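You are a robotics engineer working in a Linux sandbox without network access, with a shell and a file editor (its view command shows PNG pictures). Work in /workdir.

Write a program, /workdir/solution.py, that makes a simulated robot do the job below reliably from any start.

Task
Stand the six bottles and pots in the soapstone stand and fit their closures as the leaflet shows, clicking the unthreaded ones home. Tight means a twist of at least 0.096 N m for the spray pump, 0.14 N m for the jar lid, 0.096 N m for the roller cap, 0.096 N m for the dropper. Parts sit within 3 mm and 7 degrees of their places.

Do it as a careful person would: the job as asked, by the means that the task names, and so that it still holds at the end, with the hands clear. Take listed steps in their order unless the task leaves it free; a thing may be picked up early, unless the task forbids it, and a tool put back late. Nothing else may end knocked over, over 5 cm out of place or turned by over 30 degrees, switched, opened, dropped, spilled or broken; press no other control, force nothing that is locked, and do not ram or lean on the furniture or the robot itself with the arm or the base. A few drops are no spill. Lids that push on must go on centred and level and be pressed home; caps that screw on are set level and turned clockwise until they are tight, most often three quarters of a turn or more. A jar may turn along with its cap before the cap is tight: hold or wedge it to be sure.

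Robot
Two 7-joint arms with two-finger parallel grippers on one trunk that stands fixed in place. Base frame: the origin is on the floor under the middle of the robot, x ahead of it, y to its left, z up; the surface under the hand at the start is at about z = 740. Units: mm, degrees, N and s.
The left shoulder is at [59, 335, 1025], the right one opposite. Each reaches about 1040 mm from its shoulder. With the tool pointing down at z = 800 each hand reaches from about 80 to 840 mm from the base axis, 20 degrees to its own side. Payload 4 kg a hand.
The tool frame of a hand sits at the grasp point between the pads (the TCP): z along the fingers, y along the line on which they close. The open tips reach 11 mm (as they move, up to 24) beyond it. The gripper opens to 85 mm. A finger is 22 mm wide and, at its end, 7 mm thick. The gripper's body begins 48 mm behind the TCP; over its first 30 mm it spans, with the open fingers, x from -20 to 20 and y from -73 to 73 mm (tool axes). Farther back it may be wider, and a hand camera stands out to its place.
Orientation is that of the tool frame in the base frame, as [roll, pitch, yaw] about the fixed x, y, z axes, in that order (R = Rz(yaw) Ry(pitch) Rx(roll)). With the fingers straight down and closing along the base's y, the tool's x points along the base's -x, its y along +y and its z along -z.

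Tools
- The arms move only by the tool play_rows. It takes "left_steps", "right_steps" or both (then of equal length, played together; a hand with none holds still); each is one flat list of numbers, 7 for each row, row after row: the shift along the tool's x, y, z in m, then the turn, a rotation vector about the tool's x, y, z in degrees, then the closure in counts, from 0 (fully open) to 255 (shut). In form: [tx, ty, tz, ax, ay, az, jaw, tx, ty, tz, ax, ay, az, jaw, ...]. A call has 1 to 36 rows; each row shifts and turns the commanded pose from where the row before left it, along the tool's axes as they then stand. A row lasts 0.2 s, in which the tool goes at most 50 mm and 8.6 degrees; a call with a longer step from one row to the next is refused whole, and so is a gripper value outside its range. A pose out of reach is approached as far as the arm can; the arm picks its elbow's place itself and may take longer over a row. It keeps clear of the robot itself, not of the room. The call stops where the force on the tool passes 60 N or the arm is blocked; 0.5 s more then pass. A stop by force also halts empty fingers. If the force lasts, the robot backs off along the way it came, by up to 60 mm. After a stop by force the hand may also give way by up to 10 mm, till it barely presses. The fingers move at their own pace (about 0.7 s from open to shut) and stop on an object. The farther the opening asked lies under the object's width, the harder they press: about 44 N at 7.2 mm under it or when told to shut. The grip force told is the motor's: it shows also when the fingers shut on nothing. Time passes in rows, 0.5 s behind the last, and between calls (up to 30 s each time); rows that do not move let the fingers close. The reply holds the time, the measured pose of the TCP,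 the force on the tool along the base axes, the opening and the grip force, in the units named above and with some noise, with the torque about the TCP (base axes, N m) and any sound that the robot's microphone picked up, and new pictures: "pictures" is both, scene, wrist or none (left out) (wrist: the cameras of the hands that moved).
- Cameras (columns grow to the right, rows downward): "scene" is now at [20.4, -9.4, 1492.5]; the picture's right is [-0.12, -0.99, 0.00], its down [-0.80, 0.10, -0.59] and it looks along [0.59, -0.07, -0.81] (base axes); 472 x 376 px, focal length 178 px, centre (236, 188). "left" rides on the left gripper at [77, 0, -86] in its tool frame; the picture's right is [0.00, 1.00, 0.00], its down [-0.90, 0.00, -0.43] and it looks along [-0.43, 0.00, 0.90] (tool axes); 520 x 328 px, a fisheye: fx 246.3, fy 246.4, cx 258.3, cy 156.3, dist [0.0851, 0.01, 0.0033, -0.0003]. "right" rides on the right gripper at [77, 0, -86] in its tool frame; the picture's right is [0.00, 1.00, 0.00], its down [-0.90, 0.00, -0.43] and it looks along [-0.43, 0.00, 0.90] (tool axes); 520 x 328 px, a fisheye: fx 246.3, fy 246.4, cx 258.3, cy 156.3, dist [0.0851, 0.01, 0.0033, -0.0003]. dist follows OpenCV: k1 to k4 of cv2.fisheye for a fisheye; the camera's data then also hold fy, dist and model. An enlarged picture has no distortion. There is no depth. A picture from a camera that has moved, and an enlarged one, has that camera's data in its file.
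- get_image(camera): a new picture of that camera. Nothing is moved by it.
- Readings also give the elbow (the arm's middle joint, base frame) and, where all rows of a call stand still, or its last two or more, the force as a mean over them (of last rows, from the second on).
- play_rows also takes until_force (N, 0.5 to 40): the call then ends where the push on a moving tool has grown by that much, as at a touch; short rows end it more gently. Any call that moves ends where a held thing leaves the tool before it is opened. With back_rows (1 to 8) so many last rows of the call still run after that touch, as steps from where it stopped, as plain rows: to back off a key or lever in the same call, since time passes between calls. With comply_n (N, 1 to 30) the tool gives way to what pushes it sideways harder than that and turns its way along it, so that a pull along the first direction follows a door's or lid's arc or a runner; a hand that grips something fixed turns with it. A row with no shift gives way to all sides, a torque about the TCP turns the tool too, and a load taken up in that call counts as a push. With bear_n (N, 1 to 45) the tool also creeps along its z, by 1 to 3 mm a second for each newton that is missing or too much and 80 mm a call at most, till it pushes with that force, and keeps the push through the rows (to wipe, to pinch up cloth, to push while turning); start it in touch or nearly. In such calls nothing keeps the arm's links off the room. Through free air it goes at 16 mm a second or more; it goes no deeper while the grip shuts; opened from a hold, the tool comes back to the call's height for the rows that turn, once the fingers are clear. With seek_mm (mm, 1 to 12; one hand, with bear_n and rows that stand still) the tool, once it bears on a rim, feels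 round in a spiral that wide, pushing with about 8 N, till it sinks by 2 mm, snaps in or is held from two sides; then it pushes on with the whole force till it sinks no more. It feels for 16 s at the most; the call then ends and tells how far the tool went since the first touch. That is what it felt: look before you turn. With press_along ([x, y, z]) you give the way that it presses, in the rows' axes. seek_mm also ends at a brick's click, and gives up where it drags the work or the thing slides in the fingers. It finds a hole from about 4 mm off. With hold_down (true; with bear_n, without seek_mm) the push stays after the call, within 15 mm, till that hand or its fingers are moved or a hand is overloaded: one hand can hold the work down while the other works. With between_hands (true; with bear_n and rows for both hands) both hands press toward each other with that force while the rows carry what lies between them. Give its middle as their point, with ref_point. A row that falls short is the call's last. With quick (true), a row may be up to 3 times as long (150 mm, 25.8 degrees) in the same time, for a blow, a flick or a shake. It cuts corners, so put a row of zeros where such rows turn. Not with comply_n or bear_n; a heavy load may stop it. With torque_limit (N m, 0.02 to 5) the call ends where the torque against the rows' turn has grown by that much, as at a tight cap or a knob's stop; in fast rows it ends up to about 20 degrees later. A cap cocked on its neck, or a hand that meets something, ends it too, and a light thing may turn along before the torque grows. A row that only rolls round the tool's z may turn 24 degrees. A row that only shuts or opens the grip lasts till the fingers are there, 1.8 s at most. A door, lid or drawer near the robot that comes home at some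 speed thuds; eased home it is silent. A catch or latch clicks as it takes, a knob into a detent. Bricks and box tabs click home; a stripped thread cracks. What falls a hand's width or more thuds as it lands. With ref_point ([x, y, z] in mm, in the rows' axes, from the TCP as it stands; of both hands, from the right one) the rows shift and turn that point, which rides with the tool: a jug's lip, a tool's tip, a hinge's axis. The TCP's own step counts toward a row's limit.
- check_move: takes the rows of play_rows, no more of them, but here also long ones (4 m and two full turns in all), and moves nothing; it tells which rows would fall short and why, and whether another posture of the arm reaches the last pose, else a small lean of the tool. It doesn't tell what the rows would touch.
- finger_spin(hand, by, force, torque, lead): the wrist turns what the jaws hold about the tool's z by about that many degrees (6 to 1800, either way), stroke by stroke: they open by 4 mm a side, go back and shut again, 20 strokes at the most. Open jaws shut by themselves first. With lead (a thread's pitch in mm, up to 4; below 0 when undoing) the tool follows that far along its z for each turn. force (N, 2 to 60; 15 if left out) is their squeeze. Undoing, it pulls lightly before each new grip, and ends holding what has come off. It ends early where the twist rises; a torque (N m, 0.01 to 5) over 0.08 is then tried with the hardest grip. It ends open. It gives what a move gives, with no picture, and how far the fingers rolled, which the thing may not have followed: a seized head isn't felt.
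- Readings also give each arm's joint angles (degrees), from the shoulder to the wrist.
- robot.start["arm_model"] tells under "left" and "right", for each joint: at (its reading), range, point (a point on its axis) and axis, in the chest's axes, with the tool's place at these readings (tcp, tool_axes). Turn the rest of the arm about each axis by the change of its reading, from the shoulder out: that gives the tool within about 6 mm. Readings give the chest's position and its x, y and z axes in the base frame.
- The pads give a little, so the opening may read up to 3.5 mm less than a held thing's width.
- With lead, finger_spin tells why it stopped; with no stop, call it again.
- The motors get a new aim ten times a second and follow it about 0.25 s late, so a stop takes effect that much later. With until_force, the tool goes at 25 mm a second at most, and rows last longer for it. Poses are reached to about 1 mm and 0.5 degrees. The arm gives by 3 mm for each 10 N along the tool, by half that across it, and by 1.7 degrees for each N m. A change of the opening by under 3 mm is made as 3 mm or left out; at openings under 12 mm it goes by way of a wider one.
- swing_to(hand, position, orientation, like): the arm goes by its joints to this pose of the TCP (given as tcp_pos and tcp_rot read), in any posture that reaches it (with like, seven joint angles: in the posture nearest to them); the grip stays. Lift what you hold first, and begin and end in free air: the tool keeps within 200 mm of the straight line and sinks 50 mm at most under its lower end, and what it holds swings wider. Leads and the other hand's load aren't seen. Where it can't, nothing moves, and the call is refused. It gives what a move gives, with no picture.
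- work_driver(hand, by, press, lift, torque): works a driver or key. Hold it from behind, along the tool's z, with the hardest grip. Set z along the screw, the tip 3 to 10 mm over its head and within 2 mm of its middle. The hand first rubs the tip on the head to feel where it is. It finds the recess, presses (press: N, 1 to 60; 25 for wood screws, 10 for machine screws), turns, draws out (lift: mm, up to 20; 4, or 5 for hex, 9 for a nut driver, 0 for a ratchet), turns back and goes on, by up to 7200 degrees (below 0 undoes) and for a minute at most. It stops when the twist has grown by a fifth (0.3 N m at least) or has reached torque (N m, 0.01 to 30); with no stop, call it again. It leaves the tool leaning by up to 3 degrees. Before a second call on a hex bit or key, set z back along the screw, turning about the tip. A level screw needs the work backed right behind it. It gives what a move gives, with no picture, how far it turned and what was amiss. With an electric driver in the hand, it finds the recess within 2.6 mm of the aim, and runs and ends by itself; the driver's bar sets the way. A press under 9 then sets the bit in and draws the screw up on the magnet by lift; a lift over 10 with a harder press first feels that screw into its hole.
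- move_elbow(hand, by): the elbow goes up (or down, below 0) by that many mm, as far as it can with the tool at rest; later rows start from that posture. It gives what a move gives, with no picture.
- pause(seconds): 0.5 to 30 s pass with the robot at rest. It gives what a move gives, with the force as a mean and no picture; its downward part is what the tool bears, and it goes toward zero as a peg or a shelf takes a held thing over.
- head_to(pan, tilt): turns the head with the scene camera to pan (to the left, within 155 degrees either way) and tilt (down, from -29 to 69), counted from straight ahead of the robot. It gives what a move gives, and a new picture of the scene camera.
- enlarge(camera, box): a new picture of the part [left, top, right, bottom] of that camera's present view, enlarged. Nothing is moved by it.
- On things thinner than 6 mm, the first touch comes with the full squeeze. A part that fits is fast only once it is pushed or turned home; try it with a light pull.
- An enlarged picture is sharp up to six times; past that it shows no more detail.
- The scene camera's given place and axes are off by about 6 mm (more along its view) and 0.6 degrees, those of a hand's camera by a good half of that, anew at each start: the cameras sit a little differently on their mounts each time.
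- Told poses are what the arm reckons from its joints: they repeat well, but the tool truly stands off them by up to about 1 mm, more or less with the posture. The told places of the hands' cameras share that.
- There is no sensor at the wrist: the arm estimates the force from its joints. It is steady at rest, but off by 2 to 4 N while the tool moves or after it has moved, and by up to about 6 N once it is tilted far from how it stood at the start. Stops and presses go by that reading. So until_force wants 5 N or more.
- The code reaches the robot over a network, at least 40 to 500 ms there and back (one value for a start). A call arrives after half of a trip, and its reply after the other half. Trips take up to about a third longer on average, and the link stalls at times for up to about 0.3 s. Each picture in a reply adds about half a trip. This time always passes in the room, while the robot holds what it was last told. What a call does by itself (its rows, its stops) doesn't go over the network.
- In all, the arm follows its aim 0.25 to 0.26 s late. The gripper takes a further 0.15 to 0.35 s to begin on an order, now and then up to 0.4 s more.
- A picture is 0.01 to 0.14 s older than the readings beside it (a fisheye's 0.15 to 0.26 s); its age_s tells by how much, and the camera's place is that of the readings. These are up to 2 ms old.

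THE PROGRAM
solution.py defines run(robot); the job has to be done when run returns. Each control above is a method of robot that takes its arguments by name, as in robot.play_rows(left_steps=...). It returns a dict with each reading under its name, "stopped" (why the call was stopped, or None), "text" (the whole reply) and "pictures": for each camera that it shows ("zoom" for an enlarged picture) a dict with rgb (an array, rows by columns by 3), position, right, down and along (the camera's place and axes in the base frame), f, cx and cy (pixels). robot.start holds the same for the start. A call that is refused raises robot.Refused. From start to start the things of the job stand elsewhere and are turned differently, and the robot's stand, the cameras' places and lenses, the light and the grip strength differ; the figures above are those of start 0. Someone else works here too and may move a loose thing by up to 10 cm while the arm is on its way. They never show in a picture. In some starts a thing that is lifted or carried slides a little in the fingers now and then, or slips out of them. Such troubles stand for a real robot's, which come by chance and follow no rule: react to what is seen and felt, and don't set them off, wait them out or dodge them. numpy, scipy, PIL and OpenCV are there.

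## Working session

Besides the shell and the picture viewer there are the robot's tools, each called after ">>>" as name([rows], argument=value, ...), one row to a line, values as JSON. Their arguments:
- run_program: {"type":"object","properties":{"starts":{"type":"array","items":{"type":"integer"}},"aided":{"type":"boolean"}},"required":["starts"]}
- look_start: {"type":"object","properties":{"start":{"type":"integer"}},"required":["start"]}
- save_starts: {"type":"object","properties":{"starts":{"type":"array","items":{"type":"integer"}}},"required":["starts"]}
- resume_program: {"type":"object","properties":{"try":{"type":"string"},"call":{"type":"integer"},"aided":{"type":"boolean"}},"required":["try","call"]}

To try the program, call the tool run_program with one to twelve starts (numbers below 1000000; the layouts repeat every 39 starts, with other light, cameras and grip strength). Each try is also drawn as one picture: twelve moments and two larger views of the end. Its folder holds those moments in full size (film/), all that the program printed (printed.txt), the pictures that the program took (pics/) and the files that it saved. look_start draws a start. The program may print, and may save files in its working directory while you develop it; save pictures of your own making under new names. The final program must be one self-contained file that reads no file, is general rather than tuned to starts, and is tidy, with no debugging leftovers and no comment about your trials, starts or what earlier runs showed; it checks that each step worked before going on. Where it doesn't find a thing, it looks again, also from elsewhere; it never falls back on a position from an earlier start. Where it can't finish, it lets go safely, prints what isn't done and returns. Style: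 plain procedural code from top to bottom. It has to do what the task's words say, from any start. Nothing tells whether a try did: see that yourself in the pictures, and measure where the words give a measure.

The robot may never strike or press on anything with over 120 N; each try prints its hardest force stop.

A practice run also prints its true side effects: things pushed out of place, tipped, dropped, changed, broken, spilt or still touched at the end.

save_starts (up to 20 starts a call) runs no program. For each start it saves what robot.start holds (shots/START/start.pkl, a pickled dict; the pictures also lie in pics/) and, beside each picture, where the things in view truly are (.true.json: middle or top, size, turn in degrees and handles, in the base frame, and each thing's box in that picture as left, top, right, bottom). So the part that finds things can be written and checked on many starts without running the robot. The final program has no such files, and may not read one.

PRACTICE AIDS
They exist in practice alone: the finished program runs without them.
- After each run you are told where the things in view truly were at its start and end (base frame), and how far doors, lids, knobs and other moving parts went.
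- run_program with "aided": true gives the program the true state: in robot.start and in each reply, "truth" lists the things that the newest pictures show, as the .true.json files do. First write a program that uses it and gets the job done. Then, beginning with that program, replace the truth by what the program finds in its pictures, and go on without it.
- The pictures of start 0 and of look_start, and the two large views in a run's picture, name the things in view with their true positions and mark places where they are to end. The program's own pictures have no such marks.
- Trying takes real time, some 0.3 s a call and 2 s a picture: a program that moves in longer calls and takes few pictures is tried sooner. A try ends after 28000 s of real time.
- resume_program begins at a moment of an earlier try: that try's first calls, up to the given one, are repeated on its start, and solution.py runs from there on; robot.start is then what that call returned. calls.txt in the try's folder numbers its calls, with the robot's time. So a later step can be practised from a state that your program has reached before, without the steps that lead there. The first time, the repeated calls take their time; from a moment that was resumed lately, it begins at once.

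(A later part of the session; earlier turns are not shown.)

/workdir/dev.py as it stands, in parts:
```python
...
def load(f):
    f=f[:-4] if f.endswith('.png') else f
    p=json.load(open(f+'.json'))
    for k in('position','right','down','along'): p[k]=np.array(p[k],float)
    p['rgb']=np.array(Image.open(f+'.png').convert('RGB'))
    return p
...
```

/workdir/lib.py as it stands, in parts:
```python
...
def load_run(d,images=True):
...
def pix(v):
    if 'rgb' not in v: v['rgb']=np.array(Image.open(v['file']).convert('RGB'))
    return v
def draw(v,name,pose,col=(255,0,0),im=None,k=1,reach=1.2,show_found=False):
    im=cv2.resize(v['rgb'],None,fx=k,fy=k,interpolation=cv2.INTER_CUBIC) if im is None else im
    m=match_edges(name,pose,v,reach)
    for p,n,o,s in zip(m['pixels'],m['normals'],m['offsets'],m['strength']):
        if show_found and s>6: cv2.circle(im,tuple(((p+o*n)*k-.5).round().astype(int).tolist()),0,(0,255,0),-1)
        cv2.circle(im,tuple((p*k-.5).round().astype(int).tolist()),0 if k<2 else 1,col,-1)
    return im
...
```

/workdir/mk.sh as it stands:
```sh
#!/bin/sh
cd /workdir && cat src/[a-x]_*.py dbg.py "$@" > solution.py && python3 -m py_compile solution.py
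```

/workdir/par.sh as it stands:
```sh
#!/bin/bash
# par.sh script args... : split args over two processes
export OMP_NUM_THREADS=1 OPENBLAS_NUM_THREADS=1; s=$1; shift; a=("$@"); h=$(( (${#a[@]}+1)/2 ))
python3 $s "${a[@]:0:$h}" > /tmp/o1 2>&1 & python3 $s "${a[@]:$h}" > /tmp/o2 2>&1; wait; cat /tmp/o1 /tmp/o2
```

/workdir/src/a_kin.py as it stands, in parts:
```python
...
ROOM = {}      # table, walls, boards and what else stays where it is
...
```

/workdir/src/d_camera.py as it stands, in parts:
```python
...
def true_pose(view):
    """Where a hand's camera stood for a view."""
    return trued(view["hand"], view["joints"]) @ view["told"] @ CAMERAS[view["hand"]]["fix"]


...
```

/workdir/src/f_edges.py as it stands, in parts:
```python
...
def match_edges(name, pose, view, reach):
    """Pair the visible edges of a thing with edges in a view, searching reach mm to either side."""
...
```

```bash
cd /workdir && df -h . | tail -1; grep -n "LEAFLET" src/*.py | cut -c1-220; sed -n 1,62p src/f_edges.py; cat > t121.py <<'E'
from lib import *
d=sys.argv[1]
L=load_run(d,False)
C=pickle.load(open(f'runs/{d}/checks.pkl','rb'))[0]
for key,v in C[2].items():
    g=globals()[key];g.clear();g.extend(v) if isinstance(v,list) else g.update(v)
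head=[pix(v) for v in L['views'][:4]]
V=[pix(v) for v in L['views'] if v['hand'] and v['n']<=C[0] and len(v['poses'])==1]
V=[v for v in V if v['rgb'].shape[0]==v['rgb'].shape[1]]
for v in V: v['pose']=true_pose(v)
a=ROOM['leaflet']
W=sorted(V,key=lambda v:-match_edges('leaflet',a,v,1)['seen'])[:11]
ims=[cv2.resize(draw(v,'leaflet',a,k=2),(330,330),interpolation=cv2.INTER_AREA) for v in [head[2]]+W]
Image.fromarray(np.vstack([np.hstack(ims[i:i+4]) for i in (0,4,8)])).save('/tmp/a.png')
E
python3 t121.py 042_start1032
```

```text
/dev/vda        252G  3.9G   78G   5% /
src/b_shapes.py:83:LEAFLET = {"half": 210, "high": 310, "lean": 12}
src/e_room.py:29:    face, half = foot @ frame(turn([0, LEAFLET["lean"], 0]), [0, 0, 0]), LEAFLET["half"] + margin
src/e_room.py:30:    for name, pose, depth, wide, high in (("leaflet", face, 8, half, LEAFLET["high"]), ("leaflet's foot", foot, 100, half, 4),
src/e_room.py:31:                                          ("leaflet's prop", face, 60, half - 80, LEAFLET["high"])):
src/f_edges.py:15:        side = np.linspace(4, 60, 20)[:, None] * (turn([0, LEAFLET["lean"], 0]) @ UP)
src/f_edges.py:16:        foot = np.linspace(-0.95, 0.95, 80)[:, None] * [0, LEAFLET["half"], 0]
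src/f_edges.py:17:        points = np.r_[foot, side + [0, LEAFLET["half"], 0], side - [0, LEAFLET["half"], 0]]
src/g_find.py:293:    free = (behind < 0) | (np.abs(aside) > LEAFLET["half"] + 4)


# ---- Fitting outlines to pictures ----

def square_edges(middle, half_x, half_y, count, sign):
    spread = np.linspace(-0.85, 0.85, count)[:, None]
    sides = np.array([[1, 0, 0], [0, 1, 0], [-1, 0, 0], [0, -1, 0]])
    points = [(side + spread * np.cross(UP, side)) * [half_x, half_y, 0] + [*middle, 0] for side in sides]
    return np.concatenate(points), np.repeat(sides * sign, count, axis=0)


def flat_outline(name):
    """The top edges of the stand with its empty pockets or of a board, or the leaflet's lower edges."""
    if name == "leaflet":
        side = np.linspace(4, 60, 20)[:, None] * (turn([0, LEAFLET["lean"], 0]) @ UP)
        foot = np.linspace(-0.95, 0.95, 80)[:, None] * [0, LEAFLET["half"], 0]
        points = np.r_[foot, side + [0, LEAFLET["half"], 0], side - [0, LEAFLET["half"], 0]]
        outward = np.repeat([[-1, 0, 0], [0, 1, 0], [0, -1, 0]], [80, 20, 20], axis=0)
        return {"points": points, "outward": outward, "tangents": np.repeat(unit([foot[0], side[0]]), [80, 40], axis=0),
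                "weights": np.full(len(points), 3.0), "outer": np.ones(len(points), bool)}
    if name == "board":
        squares = [square_edges((0, 0), *np.subtract(BOARD["half"], BOARD["rim"]), 30, 1)]
    else:
        squares = [square_edges((0, 0), *STAND["half"], 20, 1)]
        squares += [square_edges(place, *[PARTS[part]["radius"] + 0.5] * 2, 8, -1)
                    for part, place in POCKETS.items() if part not in DONE]
    points, outward = (np.concatenate(column) for column in zip(*squares))
    return {"points": points, "outward": outward, "tangents": np.cross(UP, outward),
            "weights": np.full(len(points), 3.0), "outer": np.ones(len(points), bool)}


def outline(name, eye):
    """The edges of a thing that show from a place in its own frame."""
    if name not in PARTS:
        return flat_outline(name)
    shape = PARTS[name]
    points, normals, folds = shape["points"], shape["normals"], shape["folds"]
    sight = unit(eye - points)
    below, above = (normals[:-1] * sight).sum(axis=2), (normals[1:] * sight).sum(axis=2)
    rim = ((below > 0) != (above > 0)) & (folds > 0)
    flat = np.maximum(np.abs(normals[:-1, :, 2]), np.abs(normals[1:, :, 2])) > 0.99
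    crease = (below > 0) & (above > 0) & (np.abs(folds) > np.where(flat, 30, 60))
    around = np.broadcast_to(np.cross(UP, shape["outward"]), points.shape)
    keep = rim | crease
    groups = [(points[keep], (normals[:-1] + normals[1:])[keep], around[keep],
               (shape["lengths"] * np.where(rim, 1, 0.4))[keep], rim[keep])]
    band, column = np.nonzero((above[:-1] > 0) != (np.roll(above[:-1], -1, axis=1) > 0))
    beside = (column + 1) % points.shape[1]
    share = (above[band, column] / (above[band, column] - above[band, beside]))[:, None]
    low, high, out = (rows[at, column] + share * (rows[at, beside] - rows[at, column])
                      for rows, at in ((points, band), (points, band + 1), (normals, band + 1)))
    length = np.linalg.norm(high - low, axis=1)
    counts = np.ceil(length / 2).astype(int)
    line = np.repeat(np.arange(len(band)), counts)
    along = (np.arange(len(line)) - (np.cumsum(counts) - counts)[line] + 0.5) / counts[line]
    groups.append((low[line] + along[:, None] * (high - low)[line], out[line], unit(high - low)[line],
                   length[line] / counts[line], np.ones(len(line), bool)))
    level, radius = shape.get("mouth", (0, 0))
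    if radius and (eye[2] - level) * (1 if level else -1) > 0.25 * np.linalg.norm(eye):
        circle = np.exp(1j * np.linspace(0, 2 * np.pi, 32, endpoint=False))
        out = np.c_[circle.real, circle.imag, np.zeros(32)]
        groups.append((out * radius + UP * level, -out, np.cross(UP, out), np.full(32, radius / 8), np.zeros(32, bool)))
```

View /tmp/a.png

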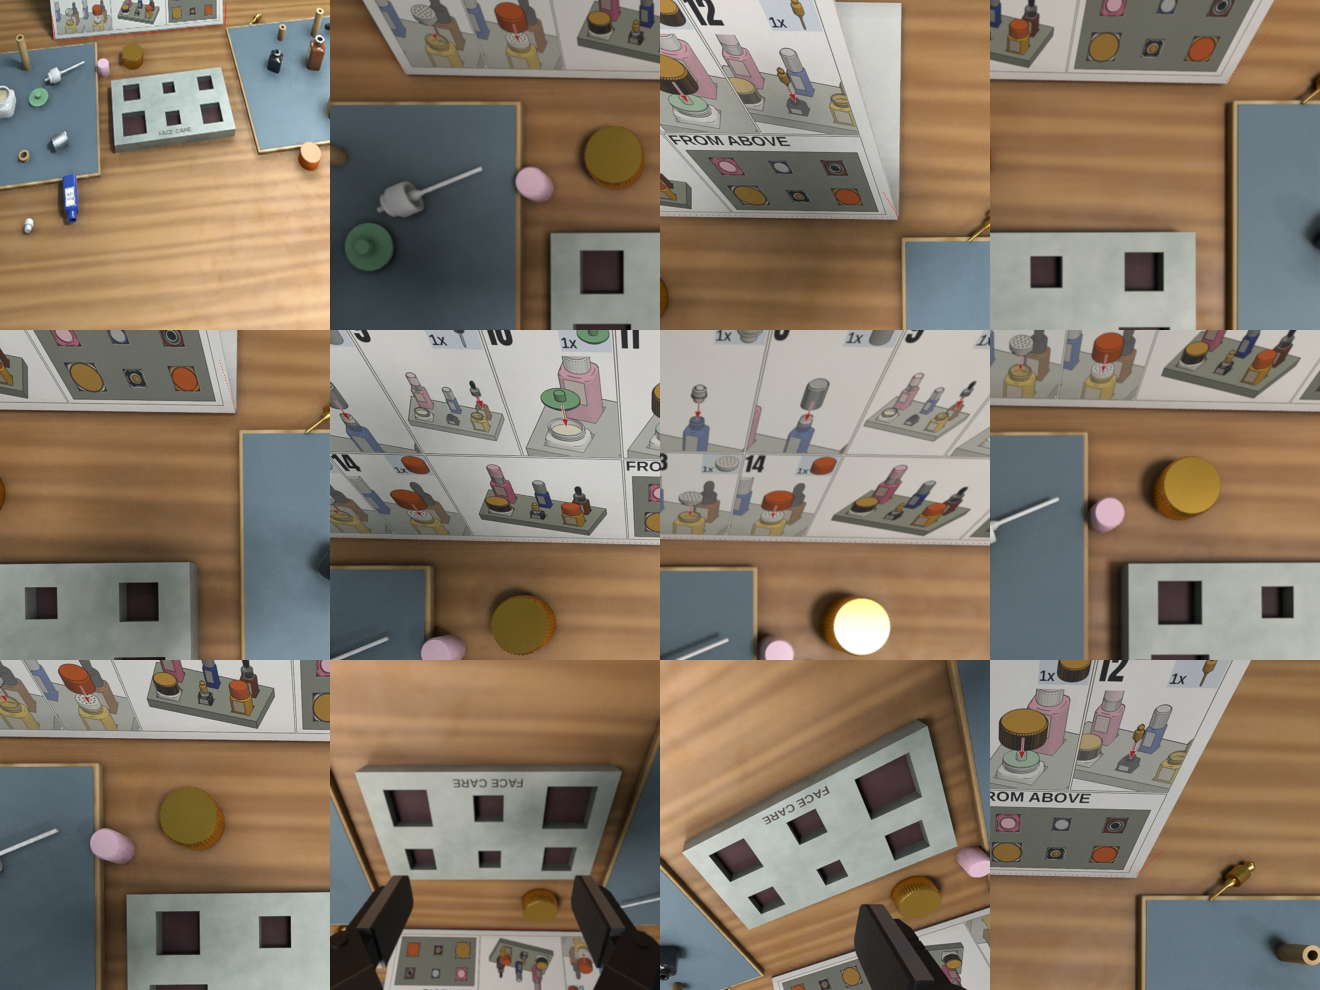

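```bash
cd /workdir && grep -n "kohl stick\|board" runs/042_start1032/notes.txt | cut -c1-170 | head -60; sed -n 267,367p src/i_plan.py
```

```text
137:694 1099s v202 board (0.87 5.04) (0.85 5.05) [ 0.1   0.02 -0.08] [ 0.02  0.01 -0.01]
352:1273 2296s v306 CHECKPOINT begin kohl stick
353:1286 2312s v310 inspect kohl stick 0.51 <[ 808.4 -330.8  751.1] t95.7> (0.51 0.51)
354:1286 2312s v310 plan kohl stick None None
355:1286 2312s v310 plan kohl stick nudge r [12. 16.  0.] lean 18 size 0
356:1291 2351s v310 nudged kohl stick [11.76 16.18  0.  ] [13.2  16.93  1.62]
357:1342 2390s v334 board (0.92 5.23) (0.90 5.20) [-0.04  0.03 -0.1 ] [-0.    0.01 -0.03]
358:1342 2390s v334 review drops kohl stick
359:1354 2411s v338 inspect kohl stick 0.57 <[ 814.6 -320.6  747.3] t90.1> (0.57 0.57)
360:1354 2411s v338 plan kohl stick None None
361:1354 2411s v338 plan kohl stick nudge r [ -0. -20.   0.] lean 18 size 0
362:1359 2452s v338 nudged kohl stick [ -0. -20.   0.] [  0.45 -22.     2.22]
363:1409 2493s v362 board (0.95 5.12) (0.93 5.12) [ 0.02 -0.01 -0.13] [-0.  0.  0.]
364:1409 2493s v362 review drops kohl stick
365:1423 2512s v366 inspect kohl stick 0.55 <[ 817.4 -332.8  747.5] t90.1> (0.55 0.55)
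366:1423 2512s v366 plan kohl stick None None
367:1423 2512s v366 plan kohl stick nudge r [12. 16.  0.] lean 33 size 0
368:1428 2550s v366 nudged kohl stick [11.76 16.18  0.  ] [11.85 16.33  1.75]
369:1479 2595s v390 board (0.92 5.33) (0.90 5.33) [-0.03  0.06 -0.12] [-0.01  0.01 -0.01]
370:1479 2595s v390 review drops kohl stick
371:1491 2614s v394 inspect kohl stick 0.53 <[ 815.6 -326.4  747.4] t90.1> (0.53 0.53)
372:1491 2614s v394 plan kohl stick None None
373:1491 2614s v394 plan kohl stick nudge r [-36.  26.   0.] lean 33 size 0
374:1498 2657s v394 nudged kohl stick [-36.41  26.45   0.  ] [-33.63  26.03   4.19]
375:1547 2700s v418 board (0.93 5.34) (0.20 5.32) [-3.43  0.71 -0.08] [-0.01  0.01  0.61]
376:1547 2700s v418 review drops kohl stick
377:1559 2722s v422 inspect kohl stick 0.62 <[ 811.2 -319.   747.5] t90.1> (0.61 0.62)
378:1559 2722s v422 plan kohl stick None None
379:1559 2722s v422 plan kohl stick nudge r [ 0. 20.  0.] lean 18 size 0
380:1564 2760s v422 nudged kohl stick [ 0. 20.  0.] [ 0.86 21.31 -0.52]
381:1613 2798s v446 board (0.91 5.32) (0.91 5.32) [-0.05 -0.01 -0.04] [ 0.01  0.01 -0.  ]
382:1625 2818s v450 inspect kohl stick 0.58 <[ 810.3 -308.4  747.4] t90.1> (0.58 0.58)
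383:1625 2818s v450 plan kohl stick None None
384:1625 2818s v450 plan kohl stick nudge r [-6. 19.  0.] lean 18 size 0
385:1630 2856s v450 nudged kohl stick [-6.18 19.02  0.  ] [-6.71 21.02  0.17]
386:1680 2898s v474 board (0.93 5.24) (0.93 5.22) [-0.02  0.03 -0.04] [0.01 0.   0.04]
387:1680 2898s v474 SETBACK kohl stick there is no way to grip the kohl stick
388:1680 2898s v474 PRINT Setback: there is no way to grip the kohl stick.
390:1738 2953s v501 board (0.94 5.18) (0.93 5.17) [-0.04  0.06 -0.03] [ 0.01 -0.    0.  ]
391:1738 2953s v501 CHECKPOINT begin kohl stick
392:1751 2970s v505 inspect kohl stick 0.58 <[ 811.8 -294.4  747.2] t90.0> (0.58 0.58)
393:1751 2970s v505 plan kohl stick None None
394:1751 2970s v505 plan kohl stick nudge r [-12.  16.   0.] lean 18 size 0
395:1756 3008s v505 nudged kohl stick [-11.76  16.18   0.  ] [-12.65  16.19   0.83]
396:1805 3047s v529 board (0.92 5.33) (0.91 5.32) [-0.06  0.15  0.01] [0.01 0.   0.03]
397:1805 3047s v529 review drops kohl stick
398:1818 3065s v533 inspect kohl stick 0.63 <[ 823.1 -286.9  747.5] t90.1> (0.63 0.63)
399:1818 3065s v533 plan kohl stick None None
400:1818 3065s v533 plan kohl stick nudge r [  6. -19.   0.] lean 33 size 0
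401:1823 3105s v533 nudged kohl stick [  6.18 -19.02   0.  ] [  6.48 -20.32   1.16]
402:1872 3144s v557 board (0.95 5.21) (0.92 5.22) [-0.09  0.04 -0.14] [-0.    0.01  0.03]
403:1872 3144s v557 review drops kohl stick
404:1884 3159s v561 inspect kohl stick 0.60 <[ 834.4 -303.   747.6] t90.1> (0.60 0.60)
405:1884 3159s v561 plan kohl stick None None
406:1884 3159s v561 plan kohl stick nudge r [ 26. -36.   0.] lean 18 size 0
407:1889 3208s v561 nudged kohl stick [ 26.45 -36.41   0.  ] [ 25.86 -36.92   0.9 ]
408:1939 3248s v585 board (0.94 5.26) (0.94 5.26) [-0.03 -0.   -0.06] [-0.    0.01  0.  ]
409:1952 3269s v589 inspect kohl stick 0.59 <[ 866.  -342.8  747.5] t90.1> (0.59 0.59)
410:1952 3269s v589 plan kohl stick r c11.8 w14 pl13 pick50 put40 tipz31 None
411:1959 3283s v590 last look kohl stick 0.16 [ 0.15 -1.02  0.03] [-0.07 -0.01 -0.  ]
def shoved(name, start, push):
    """Where the shut fingers, going some way from a pose, leave a part as it slides and turns; None if it gets jammed."""
    pose, shape, others = POSES[name], PARTS[name], obstacles(skip=[name])
    gaps = prism_distance(placed(pose, shape["skin"]) + 1.5 * UP, others).min(axis=1)
    others, sunk = others[gaps < 60], np.r_[np.minimum(gaps[gaps < 60], 0), 0, 0, 0, 0]
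    for share in np.repeat(np.linspace(0, 1, 16), 3):
        fingers = shifted(start, share * push + 1.5 * UP)
        prisms = np.r_[others, [prism(fingers @ box[0], *box[1:]) for box in gripper_boxes(0)[:4]]]
        skin, middle = placed(pose, shape["skin"]) + 1.5 * UP, placed(pose, shape["middle"])
        gaps = prism_distance(skin, prisms) - sunk[:, None]
        row, point = np.unravel_index(gaps.argmin(), gaps.shape)
        if gaps.min() < 0:
            ahead, behind = prism_distance(skin[point] + [[[1, 0, 0], [0, 1, 0]], [[-1, 0, 0], [0, -1, 0]]], prisms[row])
            normal = unit(np.r_[ahead - behind, 0] + 0.01 * unit(push))
            if row < len(others) and gaps.min() < -0.5 and normal @ unit(push) < -0.3:
                return None
            lever, spread = np.cross(skin[point] - middle, normal)[2], (0.5 * shape["extent"]) ** 2
            slide = min(-gaps.min(), 3) / (1 + lever ** 2 / spread)
            pose = frame(turn(UP * np.degrees(slide * lever / spread)), middle + slide * normal) @ shifted(pose, -middle)
    return pose if gaps.min() > -1.5 else None


def prospect(name, pose):
    """How good it is for a part to lie at a pose: easy to grip, or at least in the open and within easy reach."""
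    flat = rested(name, pose)
    pose = pose if flat is None else flat
    skin = placed(pose, PARTS[name]["skin"])
    others = obstacles(skip=[name, "table", "stand", "leaflet's foot", *ROOM["boards"]])
    room = np.min([prism_distance(skin + rise * UP, others).min(axis=0) for rise in range(0, 200, 40)], axis=0)
    openness = np.sqrt(np.clip(room, 0, 80)) - np.maximum(0, np.linalg.norm(skin[:, :2], axis=1) - 760) / 25
    ease = grip_ease(name, pose) + 0.3 * grip_ease(name, pose, (), 65, 7)
    return 2 * np.log(ease + 0.02) + np.percentile(openness, (10, 75)).mean()


def nudges(name):
    """The pushes with the shut fingers that a part allows."""
    skin, middle = (placed(POSES[name], PARTS[name][points]) for points in ("skin", "middle"))
    bottom, top = np.percentile(skin[:, 2], (0, 100))
    tips = np.array([[*middle[:2], level + 2.5] for level in floors(middle, 60) if bottom - 3 < level < top - 6]).reshape(-1, 3)
    options = []
    for way in [turn(UP * heading)[:, 0] for heading in range(0, 360, 18)]:
        right, left = np.percentile((skin - middle) @ np.cross(UP, way), (0, 100))
        for aside in (0, right + 3, left - 3):
            poses = touches(name, tips + aside * np.cross(UP, way), way)
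            for length in (20, 45) if len(poses) else ():
                cost = push_costs(name, poses, way * length)
                choices = [(price[k], hand, poses[k], joints[k]) for hand in HANDS
                           for price, joints in [reach_costs(hand, poses, cost)] for k in np.nonzero(np.isfinite(price))[0]]
                for price, hand, pose, near in sorted(choices, key=lambda choice: choice[0])[:1]:
                    rest = shoved(name, pose, way * (length + 4))
                    if rest is not None and np.linalg.norm(placed(rest, PARTS[name]["skin"]) - skin, axis=1).max() > 8:
                        options.append({"cost": price / 2 + (aside != 0) + length / 20, "worth": prospect(name, rest),
                                        "hand": hand, "pose": pose, "posture": near, "push": way * length, "rest": rest,
                                        "size": 0, "play": 0})
    return options


def drags(name):
    """The moves along the table that a part allows when it is pinched by whatever of it can be reached."""
    picks, sizes, reaches = grips_at(name, POSES[name], (), 65, 5, True)
    choices = sorted([(cost[k], hand, k, joints[k]) for hand, (cost, joints) in reaches.items()
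                      for k in np.nonzero(np.isfinite(cost))[0]], key=lambda choice: choice[0])[:8]
    skin, others = placed(POSES[name], PARTS[name]["skin"]) + 1.5 * UP, obstacles(skip=[name])
    least = np.minimum(prism_distance(skin, others).min(axis=1), 1.5) - 0.7
    options = []
    for heading, length in itertools.product(range(0, 360, 18), (30, 60)) if choices else ():
        steps = np.linspace(0.1, 1, 10)[:, None] * turn(UP * heading)[:, 0] * length
        if all((prism_distance(skin + step, others).min(axis=1) > least).all() for step in steps):
            for price, hand, k, near in choices:
                if nearest(np.array([shifted(picks[k], step) for step in steps]), hand_points(sizes[k] + 5), others).min() > 0:
                    rest = shifted(POSES[name], steps[-1])
                    options.append({"cost": price / 4 + length / 30, "worth": prospect(name, rest), "hand": hand,
                                    "pose": picks[k], "posture": near, "push": steps[-1], "rest": rest, "size": sizes[k],
                                    "play": 5, "start": POSES[name], "grip": inverse(POSES[name]) @ picks[k], "firm": False})
                    break
    return options


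def shifts(name):
    """All pushes and drags that a part allows, the most promising first."""
    return sorted(nudges(name) + drags(name), key=lambda option: option["cost"] - option["worth"])


def plan_shift(name):
    """A push or drag that brings a part to where it is easier to grip, at once or after another one; or None."""
    here, skin, plans = POSES[name], PARTS[name]["skin"], []
    for plan in shifts(name)[:40]:
        hand, pose, end = plan["hand"], plan["pose"], shifted(plan["pose"], plan["push"])
        if any(np.linalg.norm(placed(plan["rest"] - chosen["rest"], skin), axis=1).max() < 15 for chosen in plans):
            continue
        stops = way_in(hand, pose, plan["posture"], [end, backed(end, BACK), end, pose, backed(pose, BACK)])
        fingers = hand_points(plan["size"] + plan["play"])
        if stops and free_way(hand, (tool(hand), angles(hand)), stops[-1], fingers, obstacles(hand)):
            plans.append(dict(plan, posture=stops[-1][1]))
            if plan["worth"] > 3 or len(plans) == 4:
                break
    for plan in plans if len(plans) > 1 else ():
        POSES[name] = plan["rest"]
        plan["worth"] = max([plan["worth"]] + [then["worth"] - then["cost"] - 2 for then in shifts(name)[:1]])
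        POSES[name] = here
    return min(plans, key=lambda plan: plan["cost"] - plan["worth"], default=None)
```

```bash
cd /workdir && ./par.sh fake.py 12 15 2>&1 | tail -8; cat x5.py; python3 mkfinal.py final_b.py; wc final_b.py; ./mk.sh x5.py
```

```text
== 12 68s swings 105
== 15 75s swings 84
_install, _run, _begin, _look_over = install, run, begin, look_over
def install(name):
    import traceback
    DBG["tag"] = name
    checkpoint(f"begin {name}")
    try:
        _install(name)
    except Setback as e:
        note("SETBACK", name, e)
        raise
    except Exception:
        note("ERROR", traceback.format_exc()[-700:])
        raise Setback("error")
    finally:
        dump()
def look_over(pan):
    DBG["tag"] = "survey"
    if "BLOB" not in globals():
        _look_over(pan)
def begin(robot):
    restore(robot, BLOB) if "BLOB" in globals() else _begin(robot)
def print(*a):
    note("PRINT", *a)
def run(robot):
    import builtins, resource
    try:
        _run(robot)
        builtins.print("not done:", [n for n in GRIPS if n not in DONE], round(_time.process_time()), resource.getrusage(0).ru_maxrss // 1024)
    finally:
        dump()
_look_seated, _due5 = look_seated, is_due
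def look_seated(name):
    try: _look_seated(name)
    finally:
        t = DBG.get("truth", {}).get(name.replace("kohl stick", "kohl stopper"))
        if t: note("  TRUE", name, t["centre"], t["foot_top_z"], t["tilt"], "seat", t["centre"][2] - PARTS[name]["height"] / 2 - 750)
def is_due(name):
    DBG.setdefault("tries", {})
    ok = _due5(name) and DBG["tries"].get(name, 0) < globals().get("CAP", 3)
    if ok: DBG["tries"][name] = DBG["tries"].get(name, 0) + 1
    return ok
unused top: []
2766 lines; longest 130
  2766  18546 143625 final_b.py
```

```bash
cd /workdir && echo "CAP = 6" > /tmp/cap.py && ./mk.sh x5.py /tmp/cap.py && tail -3 solution.py
```

```text
    if ok: DBG["tries"][name] = DBG["tries"].get(name, 0) + 1
    return ok
CAP = 6
```

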